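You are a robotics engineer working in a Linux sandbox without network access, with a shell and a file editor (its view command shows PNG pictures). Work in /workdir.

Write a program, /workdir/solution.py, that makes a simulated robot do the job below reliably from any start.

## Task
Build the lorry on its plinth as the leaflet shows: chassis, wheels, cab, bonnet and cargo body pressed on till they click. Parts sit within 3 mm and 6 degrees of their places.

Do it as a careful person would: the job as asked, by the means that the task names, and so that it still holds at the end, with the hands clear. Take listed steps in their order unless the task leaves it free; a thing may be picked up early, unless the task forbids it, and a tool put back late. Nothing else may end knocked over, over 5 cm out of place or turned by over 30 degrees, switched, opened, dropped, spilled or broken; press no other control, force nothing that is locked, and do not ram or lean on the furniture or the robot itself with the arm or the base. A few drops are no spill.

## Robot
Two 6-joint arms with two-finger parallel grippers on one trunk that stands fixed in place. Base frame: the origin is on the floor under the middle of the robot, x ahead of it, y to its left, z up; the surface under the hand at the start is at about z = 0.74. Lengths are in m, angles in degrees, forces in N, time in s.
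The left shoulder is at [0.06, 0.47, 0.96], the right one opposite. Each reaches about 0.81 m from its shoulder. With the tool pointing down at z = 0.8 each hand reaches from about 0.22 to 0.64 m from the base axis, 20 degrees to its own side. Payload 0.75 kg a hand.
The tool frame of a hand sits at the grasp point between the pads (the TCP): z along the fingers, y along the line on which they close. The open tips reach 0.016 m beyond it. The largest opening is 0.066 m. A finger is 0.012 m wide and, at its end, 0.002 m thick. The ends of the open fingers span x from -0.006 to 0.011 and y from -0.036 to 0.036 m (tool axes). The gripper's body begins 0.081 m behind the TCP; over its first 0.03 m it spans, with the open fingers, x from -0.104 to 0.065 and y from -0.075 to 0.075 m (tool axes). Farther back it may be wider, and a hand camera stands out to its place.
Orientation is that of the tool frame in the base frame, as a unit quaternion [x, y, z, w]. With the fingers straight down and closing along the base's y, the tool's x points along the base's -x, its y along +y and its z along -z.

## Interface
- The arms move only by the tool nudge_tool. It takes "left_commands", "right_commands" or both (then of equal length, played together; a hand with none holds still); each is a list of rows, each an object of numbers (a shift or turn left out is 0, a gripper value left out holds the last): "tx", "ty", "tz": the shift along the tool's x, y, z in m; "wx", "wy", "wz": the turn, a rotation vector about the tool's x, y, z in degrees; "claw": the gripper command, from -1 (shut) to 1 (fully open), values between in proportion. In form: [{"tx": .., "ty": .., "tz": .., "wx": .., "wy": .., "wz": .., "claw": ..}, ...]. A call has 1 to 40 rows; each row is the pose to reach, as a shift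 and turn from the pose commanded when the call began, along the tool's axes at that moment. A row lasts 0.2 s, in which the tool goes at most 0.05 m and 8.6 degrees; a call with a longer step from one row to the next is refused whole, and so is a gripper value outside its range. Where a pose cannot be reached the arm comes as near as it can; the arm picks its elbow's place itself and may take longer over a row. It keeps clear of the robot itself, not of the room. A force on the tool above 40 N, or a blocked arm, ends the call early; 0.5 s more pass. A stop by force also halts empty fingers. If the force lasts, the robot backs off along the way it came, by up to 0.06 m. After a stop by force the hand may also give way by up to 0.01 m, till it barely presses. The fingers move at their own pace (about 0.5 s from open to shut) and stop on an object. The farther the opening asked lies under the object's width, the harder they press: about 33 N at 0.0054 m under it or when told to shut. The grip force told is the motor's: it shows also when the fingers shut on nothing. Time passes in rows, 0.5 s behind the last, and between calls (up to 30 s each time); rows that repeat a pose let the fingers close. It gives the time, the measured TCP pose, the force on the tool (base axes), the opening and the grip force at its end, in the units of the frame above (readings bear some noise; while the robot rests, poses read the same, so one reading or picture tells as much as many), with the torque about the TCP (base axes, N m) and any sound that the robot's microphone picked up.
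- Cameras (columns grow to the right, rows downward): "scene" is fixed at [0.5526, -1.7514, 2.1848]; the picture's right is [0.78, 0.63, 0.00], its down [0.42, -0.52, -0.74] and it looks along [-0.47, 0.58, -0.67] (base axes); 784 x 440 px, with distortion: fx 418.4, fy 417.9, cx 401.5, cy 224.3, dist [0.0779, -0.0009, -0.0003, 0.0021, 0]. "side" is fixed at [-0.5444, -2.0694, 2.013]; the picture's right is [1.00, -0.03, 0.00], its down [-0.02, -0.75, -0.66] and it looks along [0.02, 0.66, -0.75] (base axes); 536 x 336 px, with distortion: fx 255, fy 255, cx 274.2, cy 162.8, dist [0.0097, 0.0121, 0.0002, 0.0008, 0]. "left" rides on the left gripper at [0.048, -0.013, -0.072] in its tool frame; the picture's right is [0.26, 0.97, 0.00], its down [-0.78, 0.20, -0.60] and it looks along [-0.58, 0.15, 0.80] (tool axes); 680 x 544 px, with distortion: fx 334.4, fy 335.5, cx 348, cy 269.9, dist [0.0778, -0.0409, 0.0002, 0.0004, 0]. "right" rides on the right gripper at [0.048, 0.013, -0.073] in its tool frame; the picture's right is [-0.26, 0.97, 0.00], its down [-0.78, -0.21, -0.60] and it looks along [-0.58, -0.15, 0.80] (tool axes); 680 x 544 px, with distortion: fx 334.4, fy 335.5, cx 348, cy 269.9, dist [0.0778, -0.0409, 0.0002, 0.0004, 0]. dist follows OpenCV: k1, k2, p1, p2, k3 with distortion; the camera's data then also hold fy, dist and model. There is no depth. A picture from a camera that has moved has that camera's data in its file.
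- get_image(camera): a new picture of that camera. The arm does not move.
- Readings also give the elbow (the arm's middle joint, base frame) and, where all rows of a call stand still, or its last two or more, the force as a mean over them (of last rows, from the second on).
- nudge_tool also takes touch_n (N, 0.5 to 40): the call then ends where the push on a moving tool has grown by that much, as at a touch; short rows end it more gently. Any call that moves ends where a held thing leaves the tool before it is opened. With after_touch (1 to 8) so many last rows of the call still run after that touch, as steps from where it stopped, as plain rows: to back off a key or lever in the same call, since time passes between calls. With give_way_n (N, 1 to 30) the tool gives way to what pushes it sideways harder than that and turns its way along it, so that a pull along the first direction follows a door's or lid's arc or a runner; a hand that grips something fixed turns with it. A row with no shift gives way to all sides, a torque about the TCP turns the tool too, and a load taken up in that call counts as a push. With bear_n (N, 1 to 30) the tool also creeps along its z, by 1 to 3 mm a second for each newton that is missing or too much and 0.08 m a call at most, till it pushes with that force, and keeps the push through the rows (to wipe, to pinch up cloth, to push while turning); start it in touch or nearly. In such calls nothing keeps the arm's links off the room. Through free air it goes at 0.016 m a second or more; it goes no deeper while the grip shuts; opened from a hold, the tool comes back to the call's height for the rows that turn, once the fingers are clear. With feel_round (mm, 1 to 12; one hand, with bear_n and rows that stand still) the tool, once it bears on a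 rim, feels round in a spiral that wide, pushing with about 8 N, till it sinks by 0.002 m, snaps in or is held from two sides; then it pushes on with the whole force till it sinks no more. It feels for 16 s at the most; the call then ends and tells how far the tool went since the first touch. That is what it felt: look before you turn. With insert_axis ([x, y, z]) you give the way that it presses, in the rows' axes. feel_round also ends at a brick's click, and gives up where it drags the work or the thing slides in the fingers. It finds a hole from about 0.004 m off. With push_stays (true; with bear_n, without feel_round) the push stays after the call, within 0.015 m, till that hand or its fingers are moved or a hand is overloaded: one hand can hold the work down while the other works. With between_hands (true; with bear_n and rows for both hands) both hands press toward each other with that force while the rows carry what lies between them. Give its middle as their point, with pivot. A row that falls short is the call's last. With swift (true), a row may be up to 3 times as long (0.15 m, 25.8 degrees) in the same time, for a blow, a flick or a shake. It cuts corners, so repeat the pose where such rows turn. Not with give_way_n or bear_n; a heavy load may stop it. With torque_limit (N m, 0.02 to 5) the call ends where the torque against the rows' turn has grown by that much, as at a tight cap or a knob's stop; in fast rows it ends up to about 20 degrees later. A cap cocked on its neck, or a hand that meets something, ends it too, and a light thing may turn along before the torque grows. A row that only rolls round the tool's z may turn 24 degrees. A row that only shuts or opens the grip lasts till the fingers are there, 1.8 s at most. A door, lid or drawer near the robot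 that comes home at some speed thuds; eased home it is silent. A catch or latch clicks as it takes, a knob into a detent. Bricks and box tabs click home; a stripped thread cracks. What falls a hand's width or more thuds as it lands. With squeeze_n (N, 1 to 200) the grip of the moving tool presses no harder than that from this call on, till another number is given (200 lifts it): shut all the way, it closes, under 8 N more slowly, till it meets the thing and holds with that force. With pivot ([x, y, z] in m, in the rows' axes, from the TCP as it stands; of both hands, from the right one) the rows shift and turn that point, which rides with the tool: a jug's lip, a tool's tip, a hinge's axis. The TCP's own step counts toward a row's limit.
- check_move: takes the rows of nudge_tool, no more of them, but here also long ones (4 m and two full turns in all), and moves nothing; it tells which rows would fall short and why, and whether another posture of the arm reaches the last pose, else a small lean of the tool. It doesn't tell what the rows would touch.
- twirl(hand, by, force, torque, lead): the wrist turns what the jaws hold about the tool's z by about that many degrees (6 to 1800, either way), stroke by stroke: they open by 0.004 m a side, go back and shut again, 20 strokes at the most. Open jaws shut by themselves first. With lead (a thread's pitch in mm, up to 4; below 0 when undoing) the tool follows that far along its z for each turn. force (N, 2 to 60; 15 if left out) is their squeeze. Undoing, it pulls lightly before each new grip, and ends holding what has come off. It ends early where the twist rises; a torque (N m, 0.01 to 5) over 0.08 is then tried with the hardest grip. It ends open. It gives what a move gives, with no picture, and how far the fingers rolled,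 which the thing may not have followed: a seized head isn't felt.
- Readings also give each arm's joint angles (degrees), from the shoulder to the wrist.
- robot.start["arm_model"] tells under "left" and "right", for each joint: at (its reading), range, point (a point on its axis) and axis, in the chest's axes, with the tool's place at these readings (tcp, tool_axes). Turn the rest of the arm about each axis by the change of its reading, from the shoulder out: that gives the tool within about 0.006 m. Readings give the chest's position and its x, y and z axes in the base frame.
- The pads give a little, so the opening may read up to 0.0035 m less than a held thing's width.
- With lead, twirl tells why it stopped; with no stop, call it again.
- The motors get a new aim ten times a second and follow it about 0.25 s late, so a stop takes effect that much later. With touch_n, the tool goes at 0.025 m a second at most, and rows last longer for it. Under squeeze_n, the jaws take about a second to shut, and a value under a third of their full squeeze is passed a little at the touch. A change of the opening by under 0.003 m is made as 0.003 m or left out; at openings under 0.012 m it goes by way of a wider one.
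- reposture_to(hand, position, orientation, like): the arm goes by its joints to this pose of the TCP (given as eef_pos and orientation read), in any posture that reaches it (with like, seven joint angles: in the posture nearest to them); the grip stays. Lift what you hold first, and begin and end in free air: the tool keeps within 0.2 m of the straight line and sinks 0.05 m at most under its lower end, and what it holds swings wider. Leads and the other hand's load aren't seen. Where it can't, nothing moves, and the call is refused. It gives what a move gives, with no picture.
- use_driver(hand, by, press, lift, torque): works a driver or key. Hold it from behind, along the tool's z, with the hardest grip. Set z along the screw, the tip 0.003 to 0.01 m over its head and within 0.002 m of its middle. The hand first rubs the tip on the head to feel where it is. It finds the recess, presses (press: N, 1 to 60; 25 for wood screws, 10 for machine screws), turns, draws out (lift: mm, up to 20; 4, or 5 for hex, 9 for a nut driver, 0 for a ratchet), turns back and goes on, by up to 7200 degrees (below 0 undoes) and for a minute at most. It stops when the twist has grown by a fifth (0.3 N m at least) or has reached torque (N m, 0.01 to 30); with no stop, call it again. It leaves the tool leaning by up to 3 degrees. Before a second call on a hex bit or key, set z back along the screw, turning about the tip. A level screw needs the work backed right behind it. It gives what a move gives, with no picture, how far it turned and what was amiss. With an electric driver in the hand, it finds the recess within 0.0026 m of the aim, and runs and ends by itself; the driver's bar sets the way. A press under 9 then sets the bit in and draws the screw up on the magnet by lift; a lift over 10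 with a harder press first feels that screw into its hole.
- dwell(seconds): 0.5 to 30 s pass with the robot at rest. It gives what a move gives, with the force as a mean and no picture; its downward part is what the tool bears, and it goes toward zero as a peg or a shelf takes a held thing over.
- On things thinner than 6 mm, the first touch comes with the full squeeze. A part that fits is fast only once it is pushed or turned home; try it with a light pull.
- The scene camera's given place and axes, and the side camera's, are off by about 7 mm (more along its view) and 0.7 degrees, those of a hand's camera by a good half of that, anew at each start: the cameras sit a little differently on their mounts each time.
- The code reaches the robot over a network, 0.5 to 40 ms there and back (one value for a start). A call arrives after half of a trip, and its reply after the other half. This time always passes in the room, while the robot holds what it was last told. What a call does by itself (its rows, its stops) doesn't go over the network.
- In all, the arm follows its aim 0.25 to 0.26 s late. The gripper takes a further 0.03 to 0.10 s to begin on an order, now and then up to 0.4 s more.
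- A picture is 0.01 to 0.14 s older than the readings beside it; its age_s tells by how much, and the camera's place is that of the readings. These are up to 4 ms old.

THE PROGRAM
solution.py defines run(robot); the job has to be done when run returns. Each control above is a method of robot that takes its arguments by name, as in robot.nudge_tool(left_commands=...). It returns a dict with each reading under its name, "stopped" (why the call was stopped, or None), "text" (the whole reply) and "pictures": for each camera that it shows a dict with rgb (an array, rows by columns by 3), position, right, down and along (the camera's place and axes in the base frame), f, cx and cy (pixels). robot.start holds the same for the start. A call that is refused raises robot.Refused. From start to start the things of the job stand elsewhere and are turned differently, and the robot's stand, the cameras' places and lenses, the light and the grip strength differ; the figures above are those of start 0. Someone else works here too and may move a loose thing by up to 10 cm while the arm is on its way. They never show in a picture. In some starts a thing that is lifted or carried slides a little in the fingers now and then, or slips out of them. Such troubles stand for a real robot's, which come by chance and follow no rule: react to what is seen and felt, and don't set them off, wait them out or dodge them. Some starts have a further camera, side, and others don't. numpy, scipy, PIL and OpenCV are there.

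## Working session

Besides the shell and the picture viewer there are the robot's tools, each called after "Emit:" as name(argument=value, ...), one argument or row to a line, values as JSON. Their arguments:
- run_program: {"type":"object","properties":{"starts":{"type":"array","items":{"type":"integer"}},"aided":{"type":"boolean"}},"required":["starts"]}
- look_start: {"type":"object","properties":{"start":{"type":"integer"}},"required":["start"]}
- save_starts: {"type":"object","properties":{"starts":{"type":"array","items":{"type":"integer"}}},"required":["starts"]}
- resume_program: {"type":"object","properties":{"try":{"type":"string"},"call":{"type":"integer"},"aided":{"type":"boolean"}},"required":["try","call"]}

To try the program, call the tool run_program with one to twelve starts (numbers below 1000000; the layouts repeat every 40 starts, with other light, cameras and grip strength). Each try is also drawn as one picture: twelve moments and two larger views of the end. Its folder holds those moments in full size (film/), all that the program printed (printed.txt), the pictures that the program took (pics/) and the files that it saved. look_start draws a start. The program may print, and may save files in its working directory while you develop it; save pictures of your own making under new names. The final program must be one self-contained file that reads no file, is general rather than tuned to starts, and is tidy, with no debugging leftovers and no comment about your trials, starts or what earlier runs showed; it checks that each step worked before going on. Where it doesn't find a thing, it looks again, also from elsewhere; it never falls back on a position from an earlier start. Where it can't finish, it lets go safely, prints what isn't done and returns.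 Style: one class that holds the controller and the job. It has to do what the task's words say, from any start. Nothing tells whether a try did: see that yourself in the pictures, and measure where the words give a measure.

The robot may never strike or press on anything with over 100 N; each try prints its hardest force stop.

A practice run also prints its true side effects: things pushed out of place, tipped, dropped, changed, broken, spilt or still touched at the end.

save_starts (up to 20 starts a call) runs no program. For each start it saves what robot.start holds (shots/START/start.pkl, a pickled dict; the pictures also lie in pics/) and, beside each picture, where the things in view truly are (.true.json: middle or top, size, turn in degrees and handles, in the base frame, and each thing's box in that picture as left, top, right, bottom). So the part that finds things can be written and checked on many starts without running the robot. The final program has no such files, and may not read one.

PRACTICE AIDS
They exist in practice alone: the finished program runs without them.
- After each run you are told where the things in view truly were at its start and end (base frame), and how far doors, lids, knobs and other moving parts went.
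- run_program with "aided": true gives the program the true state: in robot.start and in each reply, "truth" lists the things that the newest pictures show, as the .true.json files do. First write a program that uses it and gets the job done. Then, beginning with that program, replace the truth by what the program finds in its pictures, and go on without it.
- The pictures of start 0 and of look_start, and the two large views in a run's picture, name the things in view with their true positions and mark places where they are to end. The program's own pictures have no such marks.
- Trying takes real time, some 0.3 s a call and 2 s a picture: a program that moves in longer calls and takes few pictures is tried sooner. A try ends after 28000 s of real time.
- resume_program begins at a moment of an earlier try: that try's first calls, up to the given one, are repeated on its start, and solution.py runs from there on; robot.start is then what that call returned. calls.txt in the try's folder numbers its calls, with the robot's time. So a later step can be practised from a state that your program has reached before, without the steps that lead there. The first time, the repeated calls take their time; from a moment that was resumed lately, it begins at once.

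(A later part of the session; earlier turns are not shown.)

```bash
cd /workdir && cat src/f_find.py && cat src/b_parts.py
```

```text
    # ------------------------------------------------------------ finding things

    def match_slab(self, view, body, paint, around, radius):
        """The place near a point where a flat rectangular body covers the most of its colour in a view."""
        cell, half = 0.005, np.linalg.norm(body.form.high[:2]) + 0.005
        count, inner = 2 * int((half + radius) / cell) + 1, 2 * int(half / cell) + 1
        ground = (pixel_grid((0, 0), (count, count), 1) - count // 2) * cell + around[:2]
        points = apply(inverse(self.camera(view)), np.c_[ground, np.full(len(ground), TABLE + 0.01)])
        uv = pixels(view, points)
        seen = sample(view.tones, uv.reshape(count, count, 2)).reshape(-1, 3)
        hit = cast(self.scene(view)[0][:4], np.zeros(3), unit(points))
        chroma = np.linalg.norm((seen - view.cast - TONES[PAINTS.index(paint)])[:, 1:], axis=1)
        votes = np.clip((0.16 - chroma) * 20, -1, 1) * (usable(view, uv) & (hit.item < 0) & (points[:, 2] > 0.05))
        best = None
        for yaw in np.arange(-12, 13, 1.5):
            local = np.abs((pixel_grid((0, 0), (inner, inner), 1) - inner // 2) * cell @ turn(Z, yaw)[:2, :2])
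            beyond = (local - body.form.high[:2]).max(1)
            template = np.where(beyond < 0, 0.3 + (beyond > -0.025), -1.0 * (beyond < 0.02))
            scores = cv2.matchTemplate(np.float32(votes).reshape(count, -1), np.float32(template).reshape(inner, -1), cv2.TM_CCORR)
            _, score, _, at = cv2.minMaxLoc(scores)
            if best is None or score > best[0]:
                best = score, pose(np.r_[around[:2] + (np.array(at) - len(scores) // 2) * cell, TABLE], turn(Z, yaw))
        return best[1]

    def refit(self, views, schedule):
        """Calibrates the views' arms afresh on the mats and the plinth."""
        cameras = [self.camera(view) for view in views]
        for view, camera in zip(views, cameras):
            k = slice(view.arm.slot, view.arm.slot + 24)
            view.arm.calibration[:], self.covariance[k], self.covariance[:, k] = 0, 0, 0
            self.covariance[k, k] = np.diag(CALIBRATION ** 2)
            view.error = gap(self.tool(view.arm, view.q), camera @ inverse(view.arm.mount))
        for body in self.bodies:
            self.doubt(body, (40, 40, 0.1), (0.02, 0.02, 5))
        self.adjust(views, schedule)

    def find_mat(self, arm):
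        """Looks at an arm's mat from several sides, which also shows how far the arm's readings are off."""
        mat, views, mirror = self.add_body(arm.name + ' mat'), [], np.array([1, arm.side, 1])
        target = np.array([0.44, 0.06 + 0.28 * arm.side, TABLE])
        for offset, along, distance, turned in MAT_VIEWS:
            if not self.face(arm, target + offset * mirror, sights_along(along * mirror, distance), turned):
                raise RuntimeError('no place to look from')
            view, = self.look([arm])
            place = self.match_slab(view, mat, 'mat', target, 0.16 if not views else 0.07 if len(views) < 3 else 0.02)
            if not views:
                mat.T, mat.found = place, True
            tool = self.tool(arm, view.q)
            view.error = gap(tool, mat.T @ inverse(place) @ tool) * (len(views) < 3)
            views.append(view)
            if len(views) <= 3:
                self.refit(views, WIDEST_FIT)
            target = mat.T[:3, 3]
            for _, T in self.furniture if arm is self.left else ():
                T[:2, 3] = target[:2]
        self.refit(views, WIDE_FIT)
        self.mats.append(mat)
        self.park(arm)
        return views

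    def survey(self):
        """Finds the mats, the plinth and the parts."""
        self.bodies, self.mats, self.covariance = [], [], self.covariance[:48, :48]
        self.make_way(None)
        views = self.find_mat(self.left)
        self.mats[0].found = False
        views += self.find_mat(self.right)
        self.mats[0].found = True
        self.plinth = self.add_body('plinth')
        between = (self.mats[0].T + self.mats[1].T)[:3, 3] / 2
        self.plinth.T, self.plinth.found = self.match_slab(views[len(MAT_VIEWS) - 1], self.plinth, 'slate', between, 0.05), True
        self.refit(views, WIDEST_FIT)
        self.find_parts(views)
        for body in self.bodies:
            body.home = body.T
            body.sure |= body.kind not in PINCHES

    def ground(self, places):
        """The height of the table, mat or plinth at each of many places."""
        height = np.full(len(places), TABLE)
        for slab in self.mats + [self.plinth]:
            over = (np.abs((places[:, :2] - slab.T[:2, 3]) @ slab.T[:2, :2]) < slab.form.high[:2]).all(1)
            height[over] = TABLE + slab.form.highs[0, 2]
        return height

    def mask(self, view, body=None):
        """Notes where a view shows bare backdrop, or strikes one more body out of that."""
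        rays = sight(view, pixel_grid((0, 0), view.size, 2))
        items, owners = self.scene(view)
        if body:
            view.open &= cast([item for item, owner in zip(items, owners) if owner is body], np.zeros(3), rays).item < 0
            return
        hit = cast(items + [(form, inverse(self.camera(view)) @ T) for form, T in self.furniture[1:]], np.zeros(3), rays)
        fixed = [self.table[0]] + [body.form for body in self.mats + [self.plinth]]
        view.open = np.isin(hit.item, [k for k, ((form, _), owner) in enumerate(zip(items, owners))
                                       if any(form is other for other in fixed) or getattr(owner, 'fitted', False)])
        view.backdrop = np.maximum(plausibility(view, hit.paint, 1.7) + 0.8, -2.6)

    def guesses(self, body, looks, places, askew):
        """The likeliest ways in which a part lies at one of the places, flat or askew on top of other things."""
        form, random, count = body.form, np.random.default_rng(0), 12000 * (1 + askew)
        turns, heights = map(np.array, zip(*form.rests))
        leans = int(form.size < LARGE and not askew)

        def poses(g):
            """Rows of x, y, yaw, rest, whether it leans on a slab's edge, height and two tilts, as middles and turns."""
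            rest, arm = g[:, 3].astype(int), 0.3 * form.size * g[:, 4:5]
            levels = np.array([self.ground(g[:, :2] + arm * way) for way in ((0, 1), (0, -1), (-1, 0), (1, 0))])
            tilts = (levels[::2] - levels[1::2]).T * 2 / form.size + g[:, 6:]
            turned = Rotation.from_rotvec(np.c_[tilts, np.zeros(len(g))]).as_matrix() @ about(Z, g[:, 2]) @ turns[rest]
            return np.c_[g[:, :2], levels.mean(0) + heights[rest] + np.abs(g[:, 5])], turned

        points = np.c_[places, self.ground(places) + 0.012 + 0.03 * askew]
        hints = [sample(cv2.blur(maps.max(0), (5, 5)), pixels(view, apply(inverse(camera), points))[:, None] / 2)
                 for view, maps, camera in looks]
        odds = np.mean(hints, 0).ravel() ** 2 + 1e-4
        spread = np.r_[form.size, form.size, 110, 0, 0, askew * np.array([0.08, 1.5, 1.5])]
        g = np.c_[places[random.choice(len(places), count, p=odds / odds.sum())], random.uniform(0, 360, count),
                  random.integers(0, len(turns), count), random.integers(0, 1 + leans, count),
                  random.normal(size=(count, 3)) * askew * [0.05, 0.2, 0.2]]
        for detail, keep, jitter in SIFTINGS[:2] * askew + SIFTINGS + [(150, 5 + 3 * leans, 0)]:
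            middles, turned = poses(g)
            merits = sum(support(*look, form, middles, turned, detail) for look in looks) * (1 + 0.12 * (g[:, 3] == 0))
            order = np.argsort(-merits)
            g = g[order[distinct(body.kind, form.size, middles[order], turned[order], keep)]]
            if jitter:
                g = np.vstack([g, np.c_[g[:, :4], leans - g[:, 4], g[:, 5:]]]
                              + [g + random.normal(size=g.shape) * spread * jitter for _ in range(30)])
        return [pose(middle, R) @ pose(-centre(form)) for middle, R in zip(*poses(g))]

    def rate(self, body, looks, T, askew):
        """Fits a part from a guessed pose, and rates the result by its colours and edges."""
        body.parent, body.T, body.found, large = None, T, True, body.form.size > LARGE
        self.doubt(body, *(((6, 6, 0.1), (0.05, 0.05, 6)) if large and not askew else ((4, 4, 2 + 2 * askew), (5, 5, 8))))
        self.adjust([look[0] for look in looks], WIDE_FIT if large or askew else FINE_FIT, only=body)
        colours = sum(coverage(view, maps, body.form, inverse(camera) @ body.T) for view, maps, camera in looks) / 12
        rating = max(colours, 0) * min(body.score / 0.55, 1) + (body.score - 0.3) * body.seen
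        return Record(rating=rating * (1 + 0.02 * body.T[2, 2] - 0.05 * askew), colours=colours, score=body.score,
                      seen=body.seen, T=body.T)

    def identify(self, body, views, places=None, poses=(), askew=False):
        """Finds how a part lies, at one of the places or near some poses; returns the ratings of all distinct ways."""
        form, looks = body.form, [(view, evidence(view, body.form), self.camera(view)) for view in views]
        fits = [self.rate(body, looks, T, askew) for T in poses]
        for loosely in range(1 + askew) if places is not None else ():
            fits += [self.rate(body, looks, T, loosely) for T in self.guesses(body, looks, places, loosely)]
        if places is not None:
            best = max(fits, key=lambda fit: fit.rating).T
            middle, variants = apply(best, centre(form)), best[:3, :3] @ QUARTER_TURNS
            restful = (variants[:, 2] @ np.array([R[2] for R, _ in form.rests]).T).max(1)
            variants = variants[restful >= min(0.85, restful.max() - 0.1)]
            colours = sum(support(*look, form, np.tile(middle, (len(variants), 1)), variants) for look in looks)
            likely = [k for k in np.argsort(-colours) if colours[k] > 0.6 * colours.max() or variants[k, 2, 2] > 0.85]
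            turns = np.concatenate([[best[:3, :3]], variants[likely]])
            for k in distinct(body.kind, form.size, np.zeros((len(turns), 3)), turns, 8)[1:]:
                fits.append(self.rate(body, looks, pose(middle, turns[k]) @ pose(-centre(form)), askew))
        fits.sort(key=lambda fit: -fit.rating)
        poses = np.array([fit.T @ pose(centre(form)) for fit in fits])
        body.T, body.score, body.seen = fits[0].T, fits[0].score, fits[0].seen
        self.doubt(body, (2, 2, 1.5), (3, 3, 4))
        return [fits[k] for k in distinct(body.kind, form.size, poses[:, :3, 3], poses[:, :3, :3], 4)]

    def places(self, around, radius):
        """Points on the table near a place."""
        grid = pixel_grid(around[:2] - radius, around[:2] + radius, 0.004)
        return grid[np.abs(grid[:, 0] - self.table[1][0, 3]) < 0.195]

    def judge(self, body, fits, margin):
        """Keeps a part as found if its best fit is good, and as sure if no other comes near."""
        body.found = fits[0].score > 0.35 and fits[0].colours > 0
        body.sure = body.found and (len(fits) == 1 or fits[1].rating < margin * fits[0].rating)

    def find_parts(self, views):
        """Finds the parts of the leaflet's steps on and around the mats, the large ones first."""
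        self.parts = [self.add_body(kind) for kind, *_ in STEPS]
        for view in views:
            self.mask(view)
        for index in FINDING_ORDER:
            body, side = self.parts[index], int(index in ON_RIGHT_MAT)
            mat, own = self.mats[side], [view for view in views if view.arm is self.arms[side]]
            if index in STANDS:
                place, angle = STANDS[index]
                fits = self.identify(body, own, poses=[mat.T @ pose(np.array(place) / 1000, turn(X, angle))])
            else:
                fits = self.identify(body, own, self.places(mat.T[:3, 3], 0.26))
            self.judge(body, fits, 0.88)
            body.sure &= body.kind != 'drum' or body.T[2, 2] > 0.9
            for view in views:
                self.mask(view, body)

    def free_arm(self, spot):
        """The nearer empty hand, opened, with the other one out of its way."""
        arm = self.left if spot[1] > 0 else self.right
        arm = self.other(arm) if arm.held else arm
        self.park(self.other(arm))
        self.open_freely(arm, FULL_OPENING)
        return arm

    def look_round(self, spot, distance):
        """Views of a spot from three sides."""
        arm, views = self.free_arm(spot), []
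        for along, turned in SPOT_VIEWS:
            if self.face(arm, spot, sights_along(np.array(along) * [1, arm.side, 1], distance), turned):
                views += self.observe([arm], WIDE_FIT)
                self.mask(views[-1])
        return views or self.fail('no place to look from')

    def check_ends(self, body, views):
        """Turns a drum's pose end for end unless its dark hole shows in the bottom rather than in the top."""
        arm, votes, circle = self.free_arm(self.middle(body)), 0, about(Z, np.arange(0, 360, 30)) @ X
        sights = [way for sign in (1, -1) for way in sights_along(sign * 0.9 * body.T[:3, 2] - Z, 0.15)]
        if abs(body.T[2, 2]) < 0.8 and self.face(arm, self.middle(body), sights):
            views = views + self.observe([arm])
        for view in views:
            T = inverse(self.camera(view)) @ body.T
            for level, sign in ((0, 1), (body.form.high[2], -1)):
                points = apply(T, np.vstack([circle * 0.002, circle * 0.007]) + Z * level)
                facing, uv = sign * unit(points[0]) @ T[:3, 2], pixels(view, points)
                free = cast(self.scene(view)[0], np.zeros(3), unit(points)).t > np.linalg.norm(points, axis=1) - 0.002
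                if facing > 0.25 and free.all() and usable(view, uv).all():
                    middle, rim = np.median(sample(view.tones, uv)[:, 0].reshape(2, -1), 1)
                    votes += sign * facing * (rim - middle - 0.12)
        self.note(f'ends {votes:.2f}')
        if votes < 0:
            body.T = body.T @ pose(Z * body.form.high[2], turn(X, 180))

    def locate(self, body):
        """Looks for a part where it was last, then all over the table, and makes sure of it from close by."""
        self.attach(body, None)
        last = np.r_[self.middle(body)[:2], TABLE + 0.02]
        for spot, radius in [(last, 0.14)] + [(slab.T[:3, 3], 0.28) for slab in self.mats + [self.plinth]]:
            nearby = 0.02
            if not body.found:
                views = self.look_round(spot, 0.2 + 0.7 * radius)
                fits = self.identify(body, views, self.places(spot, radius), [body.T], True)
                self.judge(body, fits, 0)
                hint = max(fits, key=lambda fit: fit.colours)
                if not body.found and hint.colours > 1000 * body.form.size:
                    body.T, body.found, nearby = hint.T, True, 0.04
            if body.found:
                spot, body.hidden = self.middle(body), True
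                try:
                    views = self.look_round(spot, 0.13 + 0.6 * body.form.size)
                finally:
                    body.hidden = False
                self.judge(body, self.identify(body, views, self.places(spot, nearby), [body.T], True), np.inf)
            if body.sure:
                return self.check_ends(body, views) if body.kind == 'drum' else None
        self.fail('the ' + body.kind + ' is nowhere to be seen')


# ---------------------------------------------------------------- the kit (millimetres; x to the lorry's rear, z up)

# Log brightness and two log colour ratios of each paint, and how much light and shade spread them.
PALETTE = dict(
    mat=(4.5, -0.33, -0.02, 0.45, 0.07, 0.08), wood=(5.1, 0.10, -0.31, 0.35, 0.06, 0.08),
    slate=(4.8, -0.04, 0.03, 0.4, 0.06, 0.07), brass=(4.2, 0.21, -1.05, 0.6, 0.12, 0.35),
    steel=(5.1, -0.02, -0.05, 0.6, 0.08, 0.1), black=(4.25, -0.045, 0.0, 0.45, 0.07, 0.08),
    hole=(3.5, -0.08, -0.06, 0.45, 0.15, 0.25), tan=(4.95, 0.16, -0.51, 0.45, 0.07, 0.1),
    floor=(4.35, 0.21, -0.56, 0.45, 0.07, 0.12), glass=(4.8, -0.2, 0.13, 0.45, 0.07, 0.12),
    red=(4.6, 0.83, -0.5, 0.45, 0.2, 0.16), grey=(5.0, -0.07, 0.02, 0.4, 0.06, 0.07),
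    iron=(4.55, -0.08, 0.01, 0.45, 0.07, 0.08), leather=(4.3, 0.37, -0.46, 0.45, 0.1, 0.12),
    olive=(4.35, -0.085, -0.42, 0.45, 0.06, 0.12), blue=(4.35, -0.41, 0.57, 0.62, 0.15, 0.18),
    cream=(5.35, 0.02, -0.14, 0.35, 0.06, 0.08), amber=(4.85, 0.42, -0.73, 0.45, 0.2, 0.28),
    stand=(4.45, 0.16, -0.52, 0.5, 0.08, 0.13), tyre=(3.95, -0.02, -0.01, 0.45, 0.07, 0.08),
    grille=(4.0, -0.05, -0.18, 0.55, 0.14, 0.2), finger=(3.8, 0.0, -0.02, 0.5, 0.07, 0.09))
PAINTS = list(PALETTE)
TONES, SPREADS = np.array(list(PALETTE.values()), np.float32).reshape(-1, 2, 3).transpose(1, 0, 2)


def span(half, middle=0.0):
    return middle - half, middle + half


def peg(at, radius, low, high, paint):
    return [rod('z', at, radius, low, high - 1.5, paint), rod('z', at, radius, high - 1.5, high, paint, radius - 0.8)]


def hole(at, radius, level):
    return rod('z', at, radius, level - 0.02, level + 0.02, 'hole')


def bevelled(a, b, top, bottom=0.01):
    """The outline of a rectangle with its upper and lower corners cut."""
    return [(a[0] + bottom, b[0]), (a[1] - bottom, b[0]), (a[1], b[0] + bottom), (a[1], b[1] - top),
            (a[1] - top, b[1]), (a[0] + top, b[1]), (a[0], b[1] - top), (a[0], b[0] + bottom)]


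def mat_solids(side):
    """A parts mat with its wheel cradles and, on the right, the slotted holders."""
    solids = [prism('z', bevelled(span(165), span(165), 4.7, 4.7), 0, 8, 'mat')]
    for offset in (-1, 1):
        solids += [box(span(21, x), span(1.9, 128.2 * side + 11.7 * offset), (8, 25.4), 'stand') for x in CRADLES]
        solids += [box(span(2.8, x + 5.8 * offset), span(30, -18), (8, 16.7), 'stand') for x in HOLDERS if side < 0]
    return solids


def furniture_solids():
    """From the left mat's middle: the table, the leaflet and the shirt at its back, and the wall at its side."""
    leaflet = prism('y', [(215, 0), (400, 0), (400, 275), (350, 275)], -1100, 325, 'cream')
    return ([box((-205, 450), (-1100, 325), (-30, 0), 'wood')], [leaflet, box((192, 400), (-50, 200), (0, 85), 'cream')],
            [box((-700, 450), (325, 600), (0, 900), 'cream')])


def kit_solids():
    kit = {}
    kit['plinth'] = [box(span(155), span(72), (0, 11.7), 'slate')]
    for x, radius in ((-34.8, 4.7), (40.4, 3.3)):
        kit['plinth'] += [rod('z', (x, 0), 10.7, 11.7, 16.3, 'brass', 8), rod('z', (x, 0), 7.9, 16.3, 48, 'brass')]
        kit['plinth'] += peg((x, 0), radius, 48, 57, 'steel')
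    kit['chassis'] = [box((-138.4, 144), span(19.9), (14.2, 24), 'black'),
                      box((-144, -138.4), span(43.7), (14.8, 22.8), 'black'), hole((-33, 0), 5.2, 24), hole((42, 0), 3.7, 24)]
    for x in (-98.1, 87.4):
        kit['chassis'] += [prism('y', bevelled(span(7, x), span(7, 7.6), 3.5, 3.5), -30.3, 30.3, 'black'),
                           rod('y', (x, 7.6), 3.3, -44.2, 44.2, 'steel')]
    for x, y, radius in ((-130.3, 12, 2.8), (-130.3, -12, 2.8), (-106.2, 0, 3.3), (-82.1, 0, 2.3), (-47.9, 0, 3.3),
                         (-11.9, 0, 2.3), (13.1, 12, 2.8), (13.1, -12, 2.8), (62.1, 0, 3.3), (122.2, 0, 2.3)):
        kit['chassis'].append(rod('z', (x, y), radius, 24, 32, 'black', radius - 0.4))
    kit['wheel'] = [rod('z', (0, 0), 25.9, -6.6, 6.6, 'tyre'), rod('z', (0, 0), 15.2, 9, 9.15, 'tan'), hole((0, 0), 4, -9.1)]
    kit['wheel'] += mirrored([rod('z', (0, 0), 25.9, 6.6, 9.1, 'tyre', 23)], 'z')
    kit['radiator'] = [prism('x', bevelled(span(22), (0, 44.2), 6.1), -6.1, 6.1, 'tan'), rod('z', (0, 0), 2.9, 44, 46.8, 'steel'),
                       box(span(6.12), span(18), (6.6, 37.3), 'grille')]
    kit['engine'] = [box(span(21.9), span(12.9), (0, 24.1), 'iron'), box((-20.1, 7.8), span(9), (24.1, 30.3), 'red'),
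                     rod('z', (15.3, 0), 6, 24.1, 35, 'black')]
    kit['cab'] = [box(span(29.9), span(45.9), (0, 8.8), 'tan'), box((-20.9, 26.6), span(43.1), (1, 8.9), 'floor'),
                  box((-30, -20.9), span(46), (0.1, 43.9), 'tan'), box((26.6, 30), span(46), (0.1, 72), 'tan'),
                  box((-27.7, -23.3), span(42.3), (43, 43.92), 'floor'), box((26.58, 30.02), span(22), (50.1, 64.1), 'black'),
                  hole((-18.8, 0), 3.4, 8.9), hole((17, 0), 2.5, 8.9), rod('z', (-11.8, -20.9), 2.4, 8.9, 18, 'black')]
    kit['cab'] += mirrored([box(span(29), (43.1, 46.05), (0.1, 35.9), 'tan'), box((18.3, 29.9), (38.1, 45.9), (0.1, 71.9), 'tan'),
                            rod('z', (23.6, 40.1), 2.4, 71.9, 79, 'tan'), rod('z', (11.8, 14.8), 2, 8.9, 17.5, 'floor'),
                            rod('z', (11.8, 26.8), 2, 8.9, 17.5, 'floor')])
    kit['bonnet'] = [prism('x', bevelled(span(23.4), (43.7, 50), 6.2), -28.3, 35.3, 'tan')]
    kit['bonnet'] += mirrored([box((-28.3, 35.3), (20.4, 23.4), (0, 43.7), 'tan'), box((-28.2, 35.2), (17, 20.4), (6, 43.7), 'tan'),
                               rod('x', (40, 27.7), 5.2, -21.9, -15, 'black', 3), rod('x', (40, 27.7), 5, -22.2, -21.9, 'steel')])
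    for (x0, z0), (x1, z1) in (((-35, 12.2), (-23, 22.2)), ((-23, 22.2), (19.1, 22.2)), ((19.1, 22.2), (35.2, 7.1))):
        kit['bonnet'] += mirrored([prism('y', [(x0, z0), (x1, z1), (x1, z1 - 2.5), (x0, z0 - 2.5)], 23.4, 52.1, 'black')])
    kit['steering'] = [rod('z', (0, 0), 7.45, 0, 3, 'black'), rod('z', (0, 0), 7.45, 3, 5, 'black', 4.9),
                       rod('z', (0, 0), 4.9, 5, 33.5, 'black'), rod('z', (0, 0), 4, 33.5, 36.1, 'black')]
    rim = rod('y', (9.65, 37), 1.9, 0, 0, 'black')[0]
    kit['steering'] += [(rim @ turn(Z, angle), rim @ turn(Z, angle + 22.5), 'black') for angle in np.arange(0, 360, 22.5)]
    kit['seat'] = [box(span(12), span(12.7), (0, 9.7), 'black'), prism('y', bevelled(span(12), (9.7, 15.5), 2), -13, 13, 'leather'),
                   prism('y', bevelled((5.1, 12), (13, 44), 1.9), -12.2, 12.2, 'leather')]
    kit['windscreen'] = [box(span(2), span(42), (0, 38), 'tan')] + mirrored([box(span(2.02), (1.7, 37.9), (15, 35.1), 'glass')])
    kit['roof'] = [prism('x', [(-46, 0), (46, 0), (46, 8.2), (42.3, 11.6), (15.1, 13.6), (-15.1, 13.6), (-42.3, 11.6), (-46, 8.2)],
                         -29, 29, 'cream')] + [box((-28.2, -22.2), span(2.9, y), (12.6, 16), 'amber') for y in (-13, 0, 13)]
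    kit['tank'] = [box(span(8.6), span(18.9), (0, 10), 'black'), prism('y', bevelled(span(9.9), (9.4, 31), 3.7, 3.7), -28, 28, 'grey')]
    kit['tank'] += mirrored([prism('y', bevelled(span(10.1), (9.2, 31.2), 3.8, 3.8), 15.5, 18.6, 'black')])
    kit['cargo'] = [box(span(60), span(49.9), (12.3, 15.9), 'olive'), box((-60.01, -56.1), span(50.01), (12.3, 48), 'olive'),
                    box(span(48), span(20), (0, 12.3), 'olive')] + peg((20, 0), 3.4, 15.9, 29.2, 'steel')
    kit['cargo'] += mirrored([box(span(59.9), (46.4, 50), (12.3, 40.1), 'olive'), box((49, 51.9), (42.2, 46.4), (15.9, 40), 'olive'),
                              box((56.7, 59.8), (42.2, 46.4), (15.9, 40), 'olive')] + peg((-35, 22), 3.6, 15.9, 26.1, 'olive'))
    kit['drum'] = [rod('z', (0, 0), 13.9, 0.05, 42.15, 'blue')] + [rod('z', (0, 0), 14.5, z, z + 0.8, 'blue') for z in (0, 41.4)]
    kit['tailgate'] = [box(span(2), span(46), (0, 26), 'olive')] + mirrored([box(span(2.02), (27.9, 38.2), (17.4, 23.4), 'red')])
    return kit


CRADLES, HOLDERS = (-118.1, -28), (98.3, 140.3)
ROUND = ('wheel', 'steering', 'drum')
REVERSIBLE = ('radiator', 'windscreen', 'tank', 'tailgate')
# The steps that end with a click, each with the places on its part's middle line (x, z) where it can be pressed home.
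CLICKS = {0: ((3, 24), (30, 24), (13.1, 55)), 7: ((0, 8.9), (9, 8.9), (28.3, 72), (0.5, 85.6)), 8: ((3, 50),),
          15: ((0, 15.9), (-18, 15.9), (3, 34.2)), **dict.fromkeys((1, 2, 3, 4), ((0, 9.1),))}
# The steps whose parts first go down a narrow passage: its lower end, the shift to its middle, and the pegs' depth.
PASSAGES = {8: (10, 0, 6), 10: (20, 1.1, 9), 11: (20, -1.5, 9)}

# The leaflet's steps: part, its place on the plinth, its turn about x there, and the depth to which it engages.
STEPS = [('chassis', (-1.7, 0, 33.8), 0, 9),
         ('wheel', (-99.8, 41.1, 41.4), -90, 12.2), ('wheel', (85.7, 41.1, 41.4), -90, 12.2),
         ('wheel', (-99.8, -41.1, 41.4), 90, 12.2), ('wheel', (85.7, -41.1, 41.4), 90, 12.2),
         ('radiator', (-132, 0, 57.8), 0, 8), ('engine', (-95.9, 0, 57.8), 0, 8), ('cab', (-30.7, 0, 57.8), 0, 8),
         ('bonnet', (-96.8, 0, 51.8), 0, 50), ('steering', (-42.5, -20.9, 66.7), 0, 9),
         ('seat', (-18.9, -20.8, 66.7), 0, 63), ('seat', (-18.9, 20.8, 66.7), 0, 63), ('windscreen', (-56.2, 0, 91.8), 0, 10),
         ('roof', (-30.2, 0, 129.8), 0, 7), ('tank', (11.4, 0, 57.8), 0, 8), ('cargo', (85.4, 0, 57.8), 0, 8),
         ('drum', (50.4, 22, 73.7), 0, 10), ('drum', (50.4, -22, 73.7), 0, 10), ('wheel', (105.4, 0, 82.8), 0, 13),
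         ('tailgate', (139.7, 0, 73.7), 0, 24)]
CARRIERS = [-1] + [0] * 8 + [7] * 5 + [0] * 2 + [15] * 4
ON_RIGHT_MAT = (3, 4, 12, 13, 15, 16, 17, 18, 19)
FINDING_ORDER = (1, 2, 3, 4, 12, 19, 0, 7, 8, 15, 13, 18, 16, 17, 14, 6, 5, 10, 11, 9)
# The steps whose parts come in a cradle or holder: the place on the mat and the turn about x.
STANDS = {1: ((-118.1, 128.2, 34), -90), 2: ((-28, 128.2, 34), -90), 3: ((-118.1, -128.2, 34), 90),
          4: ((-28, -128.2, 34), 90), 12: ((140.3, -18, 8), 0), 19: ((98.3, -18, 8), 0)}

# Where each part can be pinched: the point between the fingertips, the closing axis, the width and a cost.
PINCHES = dict(
    chassis=[((x, 0, 18), Y, 39.8, abs(x + 4) / 20) for x in (-24, -4, 16)],
    wheel=[((0, 0, 0), Y, 51.8, 0), ((0, 0, 2), Y, 51.8, 0.5), ((0, 17, 0), Z, 18.2, 3)],
    radiator=[((0, 0, 30), X, 12.2, 0), ((0, 0, 28), Y, 44, 0.3), ((0, 0, 12), X, 12.2, 1), ((0, 0, 12), Y, 44, 1.3)],
    engine=[((0, 0, 15), Y, 25.8, 0), ((0, 0, 15), X, 43.8, 0.3)],
    cab=[((0, 0, 35), X, 60, 0), ((-25.5, 0, 34), X, 9.1, 0.6), ((28.3, 0, 62), X, 3.4, 1.5)]
    + [((0, y, 34), X, 60, 2) for y in (-32, 32)] + [((x, y, 29), Y, 3, 1.5) for x in (-2, 8) for y in (-44.5, 44.5)]
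    + [((x, y, 18), Z, 35.9, 2.5) for x in (-11, -3) for y in (-45, 45)],
    bonnet=[((4, 0, 35), Y, 46.8, 0)] + [((x, 0, 46.8), Z, 6.3, 3) for x in (-21, 28)],
    steering=[((0, 0, 35.5), Y, 23.2, 0), ((0, 0, 20), Y, 9.8, 1), ((0, 0, 12), Y, 9.8, 1.5)],
    seat=[((7.5, 0, 38), Y, 24.4, 0), ((4.5, 0, 39), Y, 24.4, 0.4), ((0, 0, 9), Y, 26, 0.5),
          ((8.5, 0, 33), X, 6.9, 0.5), ((0, 0, 7), X, 24, 0.5)],
    windscreen=[((0, y, 29), X, 4, abs(y) / 40) for y in (-24, 0, 24)]
    + [((x, y, 19), Z, 38, 1) for x in (-2.3, 2.3) for y in (-16, 16)],
    roof=[((0, y, 6.5), X, 58, abs(y) / 30) for y in (-20, 0, 20)],
    tank=[((x, 0, 21), Y, 56, abs(x) / 10) for x in (-7, -3, 0, 3, 7)] + [((0, 0, 21), X, 19.8, 0)],
    cargo=[((-58, y, 37), X, 3.9, 0.2 + abs(y) / 40) for y in (-20, 0, 20)] + [((0, 0, 5), Y, 40, 2)]
    + [((x, y, 29), Y, 3.6, abs(x) / 40) for x in (-25, 0, 25) for y in (-48.2, 48.2)],
    drum=[((0, 0, 30), Y, 28, 0), ((0, 0, 21), Y, 28, 0.3), ((0, 0, 11), Y, 28, 1), ((0, 6, 21.3), Z, 42.6, 2)],
    tailgate=[((0, y, 19), X, 4, abs(y) / 40) for y in (-20, 0, 20)]
    + [((x, y, 13), Z, 26, 1) for x in (-2.3, 2.3) for y in (-18, 18)])
```

```bash
cd /workdir && cat src/g_move.py
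```

```text
    # ------------------------------------------------------------ moving

    def play(self, tracks):
        """Sends (arm, commanded poses) tracks in step; tells whether they ran to their end."""
        length = max(len(poses) for _, poses in tracks)
        for begin in range(0, length, 40):
            rows, ends = {}, []
            for arm, poses in tracks:
                poses = [poses[min(k, len(poses) - 1)] for k in range(begin, min(begin + 40, length))]
                shifts = [gap(arm.command, T) * ([1] * 3 + [180 / np.pi] * 3) for T in poses]
                rows[arm.name + '_commands'] = [
                    dict(zip(('tx', 'ty', 'tz', 'wx', 'wy', 'wz'), map(float, v)), claw=arm.claw) for v in shifts]
                ends.append(poses[-1])
            self.read(self.robot.nudge_tool(**rows))
            text, stopped = self.reply['text'], self.reply['stopped']
            for (arm, _), end in zip(tracks, ends):
                arm.command = arm.reading if stopped else end
                arm.adrift |= bool(stopped) or 'out of reach' in text
            if stopped:
                return False
        return True

    def drive(self, tracks):
        """Plays tracks that have to run to their end."""
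        if not self.play([(arm, self.bridged(arm.command, poses)) for arm, poses in tracks]):
            raise RuntimeError(self.reply['stopped'])

    def lead(self, arm, q, drift):
        """How far the command has to lead soft joints that drift up (1), down (-1) or not at all."""
        sag = np.array([[[0, 0.85, 0.2, 0.2, 0.2, 0]], [[0, 0.3, 0.2, 0.2, 0.2, 0]]]) * gravity_load(arm.side, q)
        falling, rising = arm.lag[:, None] - sag
        return (rising + falling) / 2 + drift * (rising - falling) / 2

    def track(self, arm, waypoints, pace, force=np.zeros(3)):
        """Commanded poses that take the readings through the waypoints, and the joints' drift at the end."""
        path = [arm.q]
        for q in waypoints:
            tools = forward(arm.side, np.linspace(path[-1], q, 9)).tool
            strides = np.linalg.norm(np.reshape([gap(A, B) for A, B in zip(tools, tools[1:])], (-1, 2, 3)), axis=2)
            path += list(np.linspace(path[-1], q, int(8 * (strides / [0.032, 0.11]).max() / pace) + 2)[1:])
        drifts = [np.zeros(6)]
        for change in np.diff(path, axis=0):
            drifts.append(np.clip(drifts[-1] + change / 0.1, -1, 1))
        path, drifts = np.array(path[1:] + path[-1:] * 2), np.array(drifts[1:] + drifts[-1:] + drifts[:1])
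        commands = path + self.lead(arm, path, drifts) + give(arm.side, path, force, TIP_CORNERS.mean(0))
        return forward(arm.side, commands).tool, drifts[-2]

    @staticmethod
    def bridged(start, poses):
        """The poses, with others in between wherever a row would be too long."""
        rows = [start]
        for T in poses:
            last, v = rows[-1], gap(rows[-1], T)
            count = int(max(np.linalg.norm(v[:3]) / 0.048, np.linalg.norm(v[3:]) / 0.145)) + 1
            rows += [last @ step(v * k / count) for k in range(1, count + 1)]
        return rows[1:]

    def follow(self, arm, waypoints, pace=1.0, learn=True):
        poses, drift = self.track(arm, waypoints, pace)
        self.drive([(arm, poses)])
        if learn:
            arm.lag += 0.3 * np.clip(waypoints[-1] - arm.q, -0.4, 0.4) * np.array([drift == -1, drift == 1])

    def line(self, arm, T):
        """Waypoints of the straight way to T, as far as the arm reaches."""
        start = self.tool(arm)
        v = gap(start, T)
        count = int(np.linalg.norm(v[:3]) / 0.012) + 1
        q = self.joints(arm, np.array([start @ step(v * k / count) for k in range(1, count + 1)]))
        return list(q[np.cumprod(joint_room(q) > -4) > 0]) or [arm.q]

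    def settle(self, arm, T, within=0.0007):
        """Goes straight to a pose nearby, and corrects until the readings agree."""
        for _ in range(4):
            error = gap(self.tool(arm), T)
            if np.linalg.norm(error[:3]) < within and np.linalg.norm(error[3:]) < within * 12:
                return
            self.follow(arm, self.line(arm, T), 0.4)

    def open_to(self, arm, width):
        arm.claw = float(np.clip(2 * width / FULL_OPENING - 1, -1, 1))
        self.drive([(arm, [arm.command] * 2)])

    def park(self, arm):
        """Takes an arm out of the way; there, an absolute move makes its commanded pose known again."""
        if arm.command is not None and np.abs(arm.q - PARK).max() > 4:
            self.travel(arm, PARK)
        if arm.adrift:
            arm.command, arm.adrift = forward(arm.side, PARK).tool, False
            self.read(self.robot.reposture_to(
                hand=arm.name, position=arm.command[:3, 3].tolist(), like=np.insert(PARK, 2, 0).tolist(),
                orientation=Rotation.from_matrix(arm.command[:3, :3]).as_quat().tolist()))

    def exert(self, arm, T, force, point):
        """Pushes with a point of the tool, so that the tool keeps the pose T for all that its joints give."""
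        q = self.joints(arm, T)[None]
        bend = give(arm.side, q, force, point)
        command = forward(arm.side, q + bend + self.lead(arm, q, np.clip(bend / 0.2, -1, 1))).tool[0]
        self.drive([(arm, [arm.command @ step(gap(arm.command, command) / 2), command, command])])

    def push(self, arm, way, point, forces):
        """Pushes along a way, harder and harder, till it clicks or gives way; level pushes slant down, never up."""
        start, extra, sounds = self.tool(arm), np.zeros(3), self.snaps + self.pops
        slanted = way - Z * 0.25 * (1 + way[2])
        for force in forces:
            shift = self.tool(arm)[:3, 3] - start[:3, 3]
            if self.snaps + self.pops > sounds or np.linalg.norm(shift) > 0.008:
                break
            self.exert(arm, pose(way * (shift @ way)) @ start, slanted * force + extra, point)
            extra = np.clip(extra + 0.6 * np.clip(slanted * force + arm.force, -5, 5), -10, (10, 10, -10 * way[2]))

    def lean(self, arm, degrees):
        """Sets the joints' aims so far from where they would rest."""
        q = arm.q[None]
        way = gap(arm.command, forward(arm.side, q + self.lead(arm, q, 0) + degrees).tool[0])
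        shares = np.linspace(0, 1, int(np.linalg.norm(way[:3]) / 0.012) + 2)[1:]
        self.drive([(arm, [arm.command @ step(way * share) for share in shares])])

    def relax(self, arm, force=np.zeros(3)):
        self.lean(arm, give(arm.side, arm.q, force, PINCH_POINT))

    def band(self, arm):
        """The middle and the half width of the leads within which an arm's joints stick."""
        middle, edge = self.lead(arm, np.array([arm.q] * 2), np.c_[0:2])
        return middle, 0.85 * (edge - middle)

    def steer(self, arm, point, wanted, bias):
        """The plain shift of the command that makes the sticking joints move a point as wanted, and their changes."""
        rates, (middle, half) = point_rates(arm.side, arm.q, point), self.band(arm)
        lead, shift = np.clip(joints_for(arm.side, arm.command) - arm.q - middle - bias, -half, half), np.zeros(3)
        for reach in (0.002, 0.001, 0.0005, 0.0002):
            shifts = shift + reach * self.scatter
            leads = lead + shifts @ np.linalg.inv(rates)[:, :3].T
            changes = leads - (1 - CREEPING) * np.clip(leads, -half, half)
            errors = (changes @ rates.T - np.r_[wanted, 0, 0, 0]) * np.repeat([1, 0.04], 3)
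            k = ((errors ** 2).sum(1) + 0.01 * (shifts ** 2).sum(1)).argmin()
            shift = shifts[k]
        return shift, changes[k]

    def creep(self, arm, T, point, way, entry):
        """Edges a point of the tool along a way to where it is at T; where it catches, from entry on, it circles."""
        heading = np.linalg.solve(point_rates(arm.side, arm.q, point), np.r_[way, 0, 0, 0])
        self.lean(arm, self.band(arm)[1] * np.clip(heading * 0.03, -0.8, 0.8))
        across, bias, offset, mark, stuck, free = np.linalg.svd(way[None])[2][1:], 0.0, 0.0, np.inf, 0, 0.0
        slack, sounds = (arm.command - arm.reading)[:3, 3], self.snaps + self.pops
        for _ in range(160):
            error, q = apply(T, point) - apply(self.tool(arm), point), arm.q
            left, lead, stuck = error @ way, (arm.command - arm.reading)[:3, 3] @ way, stuck + 1
            aside, clear, inside = error - way * left, left > entry + 0.002, left < entry - 0.003
            if left < mark - 0.0007:
                offset = -aside if stuck > 9 and not clear else offset
                free = lead if left > entry or mark > 1 else min(lead, free + 0.001)
                mark, stuck = left, 0
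            angle = np.sqrt(5.5 * max(stuck - 7, 0)) * (not clear)
            self.trace(left, aside, (lead - free) * 1000, -arm.force @ way, stuck)
            arrived, blocked = left < (0.0015 if stuck > 3 else -0.001), angle > 15 or stuck > 15 and (clear or not entry)
            if arrived or blocked or self.snaps + self.pops > sounds:
                break
            aside = aside + offset + np.array([np.cos(angle), np.sin(angle)]) @ across * angle * 0.00013
            ahead = 0.0014 if inside else 0.001 * np.clip(1.5 - np.linalg.norm(aside) / 0.001, 0.4, 1)
            shift, changes = self.steer(arm, point, aside * (0.25 if inside else 0.5) + way * ahead, bias)
            strain = across @ ((arm.command - arm.reading)[:3, 3] + shift - slack) @ across
            shift -= strain * (1 - LEADS[2] / max(np.linalg.norm(strain), LEADS[2]))
            shift -= way * max(lead + shift @ way - free - LEADS[not (clear or inside)] - 0.0001 * stuck, 0)
            self.drive([(arm, [pose(shift) @ arm.command])])
            bias = np.clip(bias + 0.3 * (changes - arm.q + q), -0.4, 0.4)
        self.drive([(arm, [pose(way * min(free - lead, 0)) @ arm.command])])

    # ------------------------------------------------------------ keeping clear

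    def limbs(self, arm, q=None):
        """An arm's fingers, hand and forearm as obstacles."""
        q = arm.q if q is None else q
        chain = forward(arm.side, q + self.misreading(arm, q))
        along = Rotation.align_vectors([chain.points[3] - chain.points[2]], [Z])[0].as_matrix()
        return self.fingers(chain.tool, arm.width) + [
            (self.forms['hand'], chain.tool), (self.forms['forearm'], pose(chain.points[2], along))]

    def obstacles(self, but=()):
        return self.furniture + [self.platform] + self.items(but)

    def hand_balls(self, width):
        """The hand as balls in the tool's axes; they grow with the distance from the fingertips."""
        finger = self.finger_skin + Y * width / 2
        points = np.vstack([finger, finger * [1, -1, 1], self.hand_skin])
        return points, np.interp(-points[:, 2], [0.0, 0.04, 0.1], [0, 0.002, 0.006])

    def room(self, arm, q, width, items, limit=0.008, load=None):
        """The least gap between the items and an arm, with the body that it holds, at each of many readings."""
        chain = forward(arm.side, q + self.misreading(arm, q))
        points, radii = self.hand_balls(width)
        if load:
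            extra = apply(load.T, load.form.points[load.form.lottery < 0.25])
            points, radii = np.vstack([points, extra]), np.r_[radii, np.zeros(len(extra))]
        forearms = pose(chain.points[:, 2], chain.axes[:, 3, :, None] * -arm.side * Z)
        return np.minimum(clearance(items, chain.tool, points, radii, limit),
                          clearance(items, forearms, np.linspace(0 * Z, FOREARM * Z, 8), 0.04, limit))

    def route(self, arm, q):
        """Waypoints of the lowest clear way to a reading, with the hand drawn back at its ends if need be; or none."""
        items, options = self.obstacles([arm.held]) + self.limbs(self.other(arm)), []
        for backs in ((0, 0), (0, 0.07), (0.07, 0), (0.07, 0.07)):
            ends = [self.joints(arm, self.tool(arm, end) @ pose(-Z * back)) if back else end
                    for end, back in zip((arm.q, q), backs)]
            if any(back and joint_room(end) < -3 for end, back in zip(ends, backs)):
                continue
            for height in (0, 0.05, 0.1, 0.16, 0.22):
                top = self.tool(arm, np.array(ends))[:, 2, 3].max() + height
                route = [arm.q, ends[0]] + [self.raised(arm, end, top) for end in ends if height] + [ends[1], q]
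                route = route[:1] + [b for a, b in zip(route, route[1:]) if a is not b]
                path = np.vstack([np.linspace(a, b, int(np.abs(b - a).max() / 1.5) + 2) for a, b in zip(route, route[1:])])
                gaps = self.room(arm, path, arm.width, items, 0.025, arm.held)
                tips = self.tool(arm, path)[:, :3, 3]
                wanted = np.minimum(*[gaps[k] - 0.002 + 0.15 * np.linalg.norm(tips - tips[k], axis=1) for k in (0, -1)])
                if gaps.min() > min(gaps[0], gaps[-1], 0.002) - 0.001:
                    options.append(((gaps - np.minimum(wanted, 0.024)).min(), route))
                    if options[-1][0] > 0:
                        break
            if options:
                return max(options, key=lambda option: option[0])[1][1:]
        return []

    def travel(self, arm, q):
        """Goes a clear way to a reading; if there is none, by way of the parking place or with the other arm parked."""
        route = self.route(arm, q)
        if not route:
            mover = self.other(arm) if q is PARK else arm
            self.follow(mover, self.route(mover, PARK) or self.fail('no clear way'))
        self.follow(arm, route or self.route(arm, q) or self.fail('no clear way'))

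    def raised(self, arm, q, level):
        """A reading with the tool above where it is at q: straight up as far as it reaches, then from the shoulder."""
        T = self.tool(arm, q)
        for share in (1, 0.7, 0.4, 0):
            higher = self.joints(arm, pose(Z * share * (level - T[2, 3])) @ T)
            if joint_room(higher) > -3 and np.abs(higher - q).max() < 50:
                break
        reach = np.hypot(T[0, 3] - 0.06, T[1, 3] - 0.47 * arm.side)
        return higher - np.eye(6)[1] * np.degrees((1 - share) * (level - T[2, 3]) / reach)

    def face(self, arm, target, sights, turned=0.0, avoid=()):
        """Makes the camera look at a point, by the cheapest sight that the arm can take; tells whether it could."""
        lens, tools, costs = arm.mount @ pose(rotation=turn(X, 16)), [], []
        for direction, distance, cost in sights:
            rolls = Rotation.align_vectors([direction], [Z])[0].as_matrix() @ about(Z, np.arange(0, 360, 15))
            tools += list(pose(target - direction * distance, rolls) @ inverse(lens))
            costs += [cost] * len(rolls)
        q = self.joints(arm, np.array(tools))
        costs = costs + 0.7 * np.abs(q[:, 3]) + 0.5 * np.abs(q[:, 5] - turned) + 1e4 * (joint_room(q) < 4)
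        items = self.obstacles([arm.held]) + self.limbs(self.other(arm)) + list(avoid)
        for some in np.array_split(np.argsort(costs)[:(costs < 1e4).sum()], 20):
            clear = some[self.room(arm, q[some], arm.width, items, 0.03, arm.held) > 0.029] if len(some) else some
            route = self.route(arm, q[clear[0]]) if len(clear) else []
            if route:
                self.follow(arm, route)
                return True
        return False

    def watch(self, holder, carrier, T):
        """Brings the free hand to where it sees a part go onto its carrier at T; returns the arms that see it."""
        arm, body, spot = self.other(holder), holder.held, (T @ holder.held.T)[:3, 3]
        marks = [apply(self.where(thing), thing.form.points) for thing in (body, carrier)]
        marks = [points[np.argsort(np.linalg.norm(points - spot, axis=1) * self.random.random(len(points)))[:120]]
                 for points in marks]
        items, own = self.items() + self.limbs(holder), unit(spot - (T @ holder.mount)[:3, 3])
        directions = [turn(Z, heading) @ turn(Y, dip) @ X for heading in range(0, 360, 20) for dip in (22, 36, 50)]
        merits = []
        for direction in directions:
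            eye = spot - direction * 0.2
            shown = [(cast(items, eye, unit(points - eye)).t > np.linalg.norm(points - eye, axis=1) - 0.001).mean()
                     for points in marks]
            merits.append(np.sqrt(np.prod(np.add(shown, 0.01))) * (0.3 + np.linalg.norm(np.cross(direction, own))))
        sights = [(direction, distance, 300 * (1 - merit / max(merits)) + 900 * distance)
                  for direction, merit in zip(directions, merits) for distance in (0.17, 0.21, 0.26, 0.32)]
        ahead = [limb for back in (0, HOVER) for limb in self.limbs(holder, self.joints(holder, T @ pose(-Z * back)))]
        self.open_freely(arm, FULL_OPENING)
        return [holder, arm] if self.face(arm, spot, sights, avoid=ahead) else [holder]

    def back_off(self, arm):
        """Draws the hand back along its fingers or upward, whichever is clearer."""
        T, items = self.tool(arm), self.obstacles([arm.held])
        ways = [self.line(arm, pose(way * HOVER) @ T) for way in (-T[:3, 2], unit(Z - T[:3, 2]), Z)]
        gaps = [self.room(arm, np.array(way), arm.width, items, 0.005, arm.held).min() + 5e-4 * len(way) for way in ways]
        self.follow(arm, ways[int(np.argmax(gaps))], 0.3, learn=False)

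    def open_freely(self, arm, width):
        """Opens or shuts an empty hand, drawing it back first where the fingers lack room."""
        for _ in range(2):
            if self.room(arm, arm.q[None], width, self.obstacles())[0] < 0.005:
                self.back_off(arm)
        self.open_to(arm, width)
```

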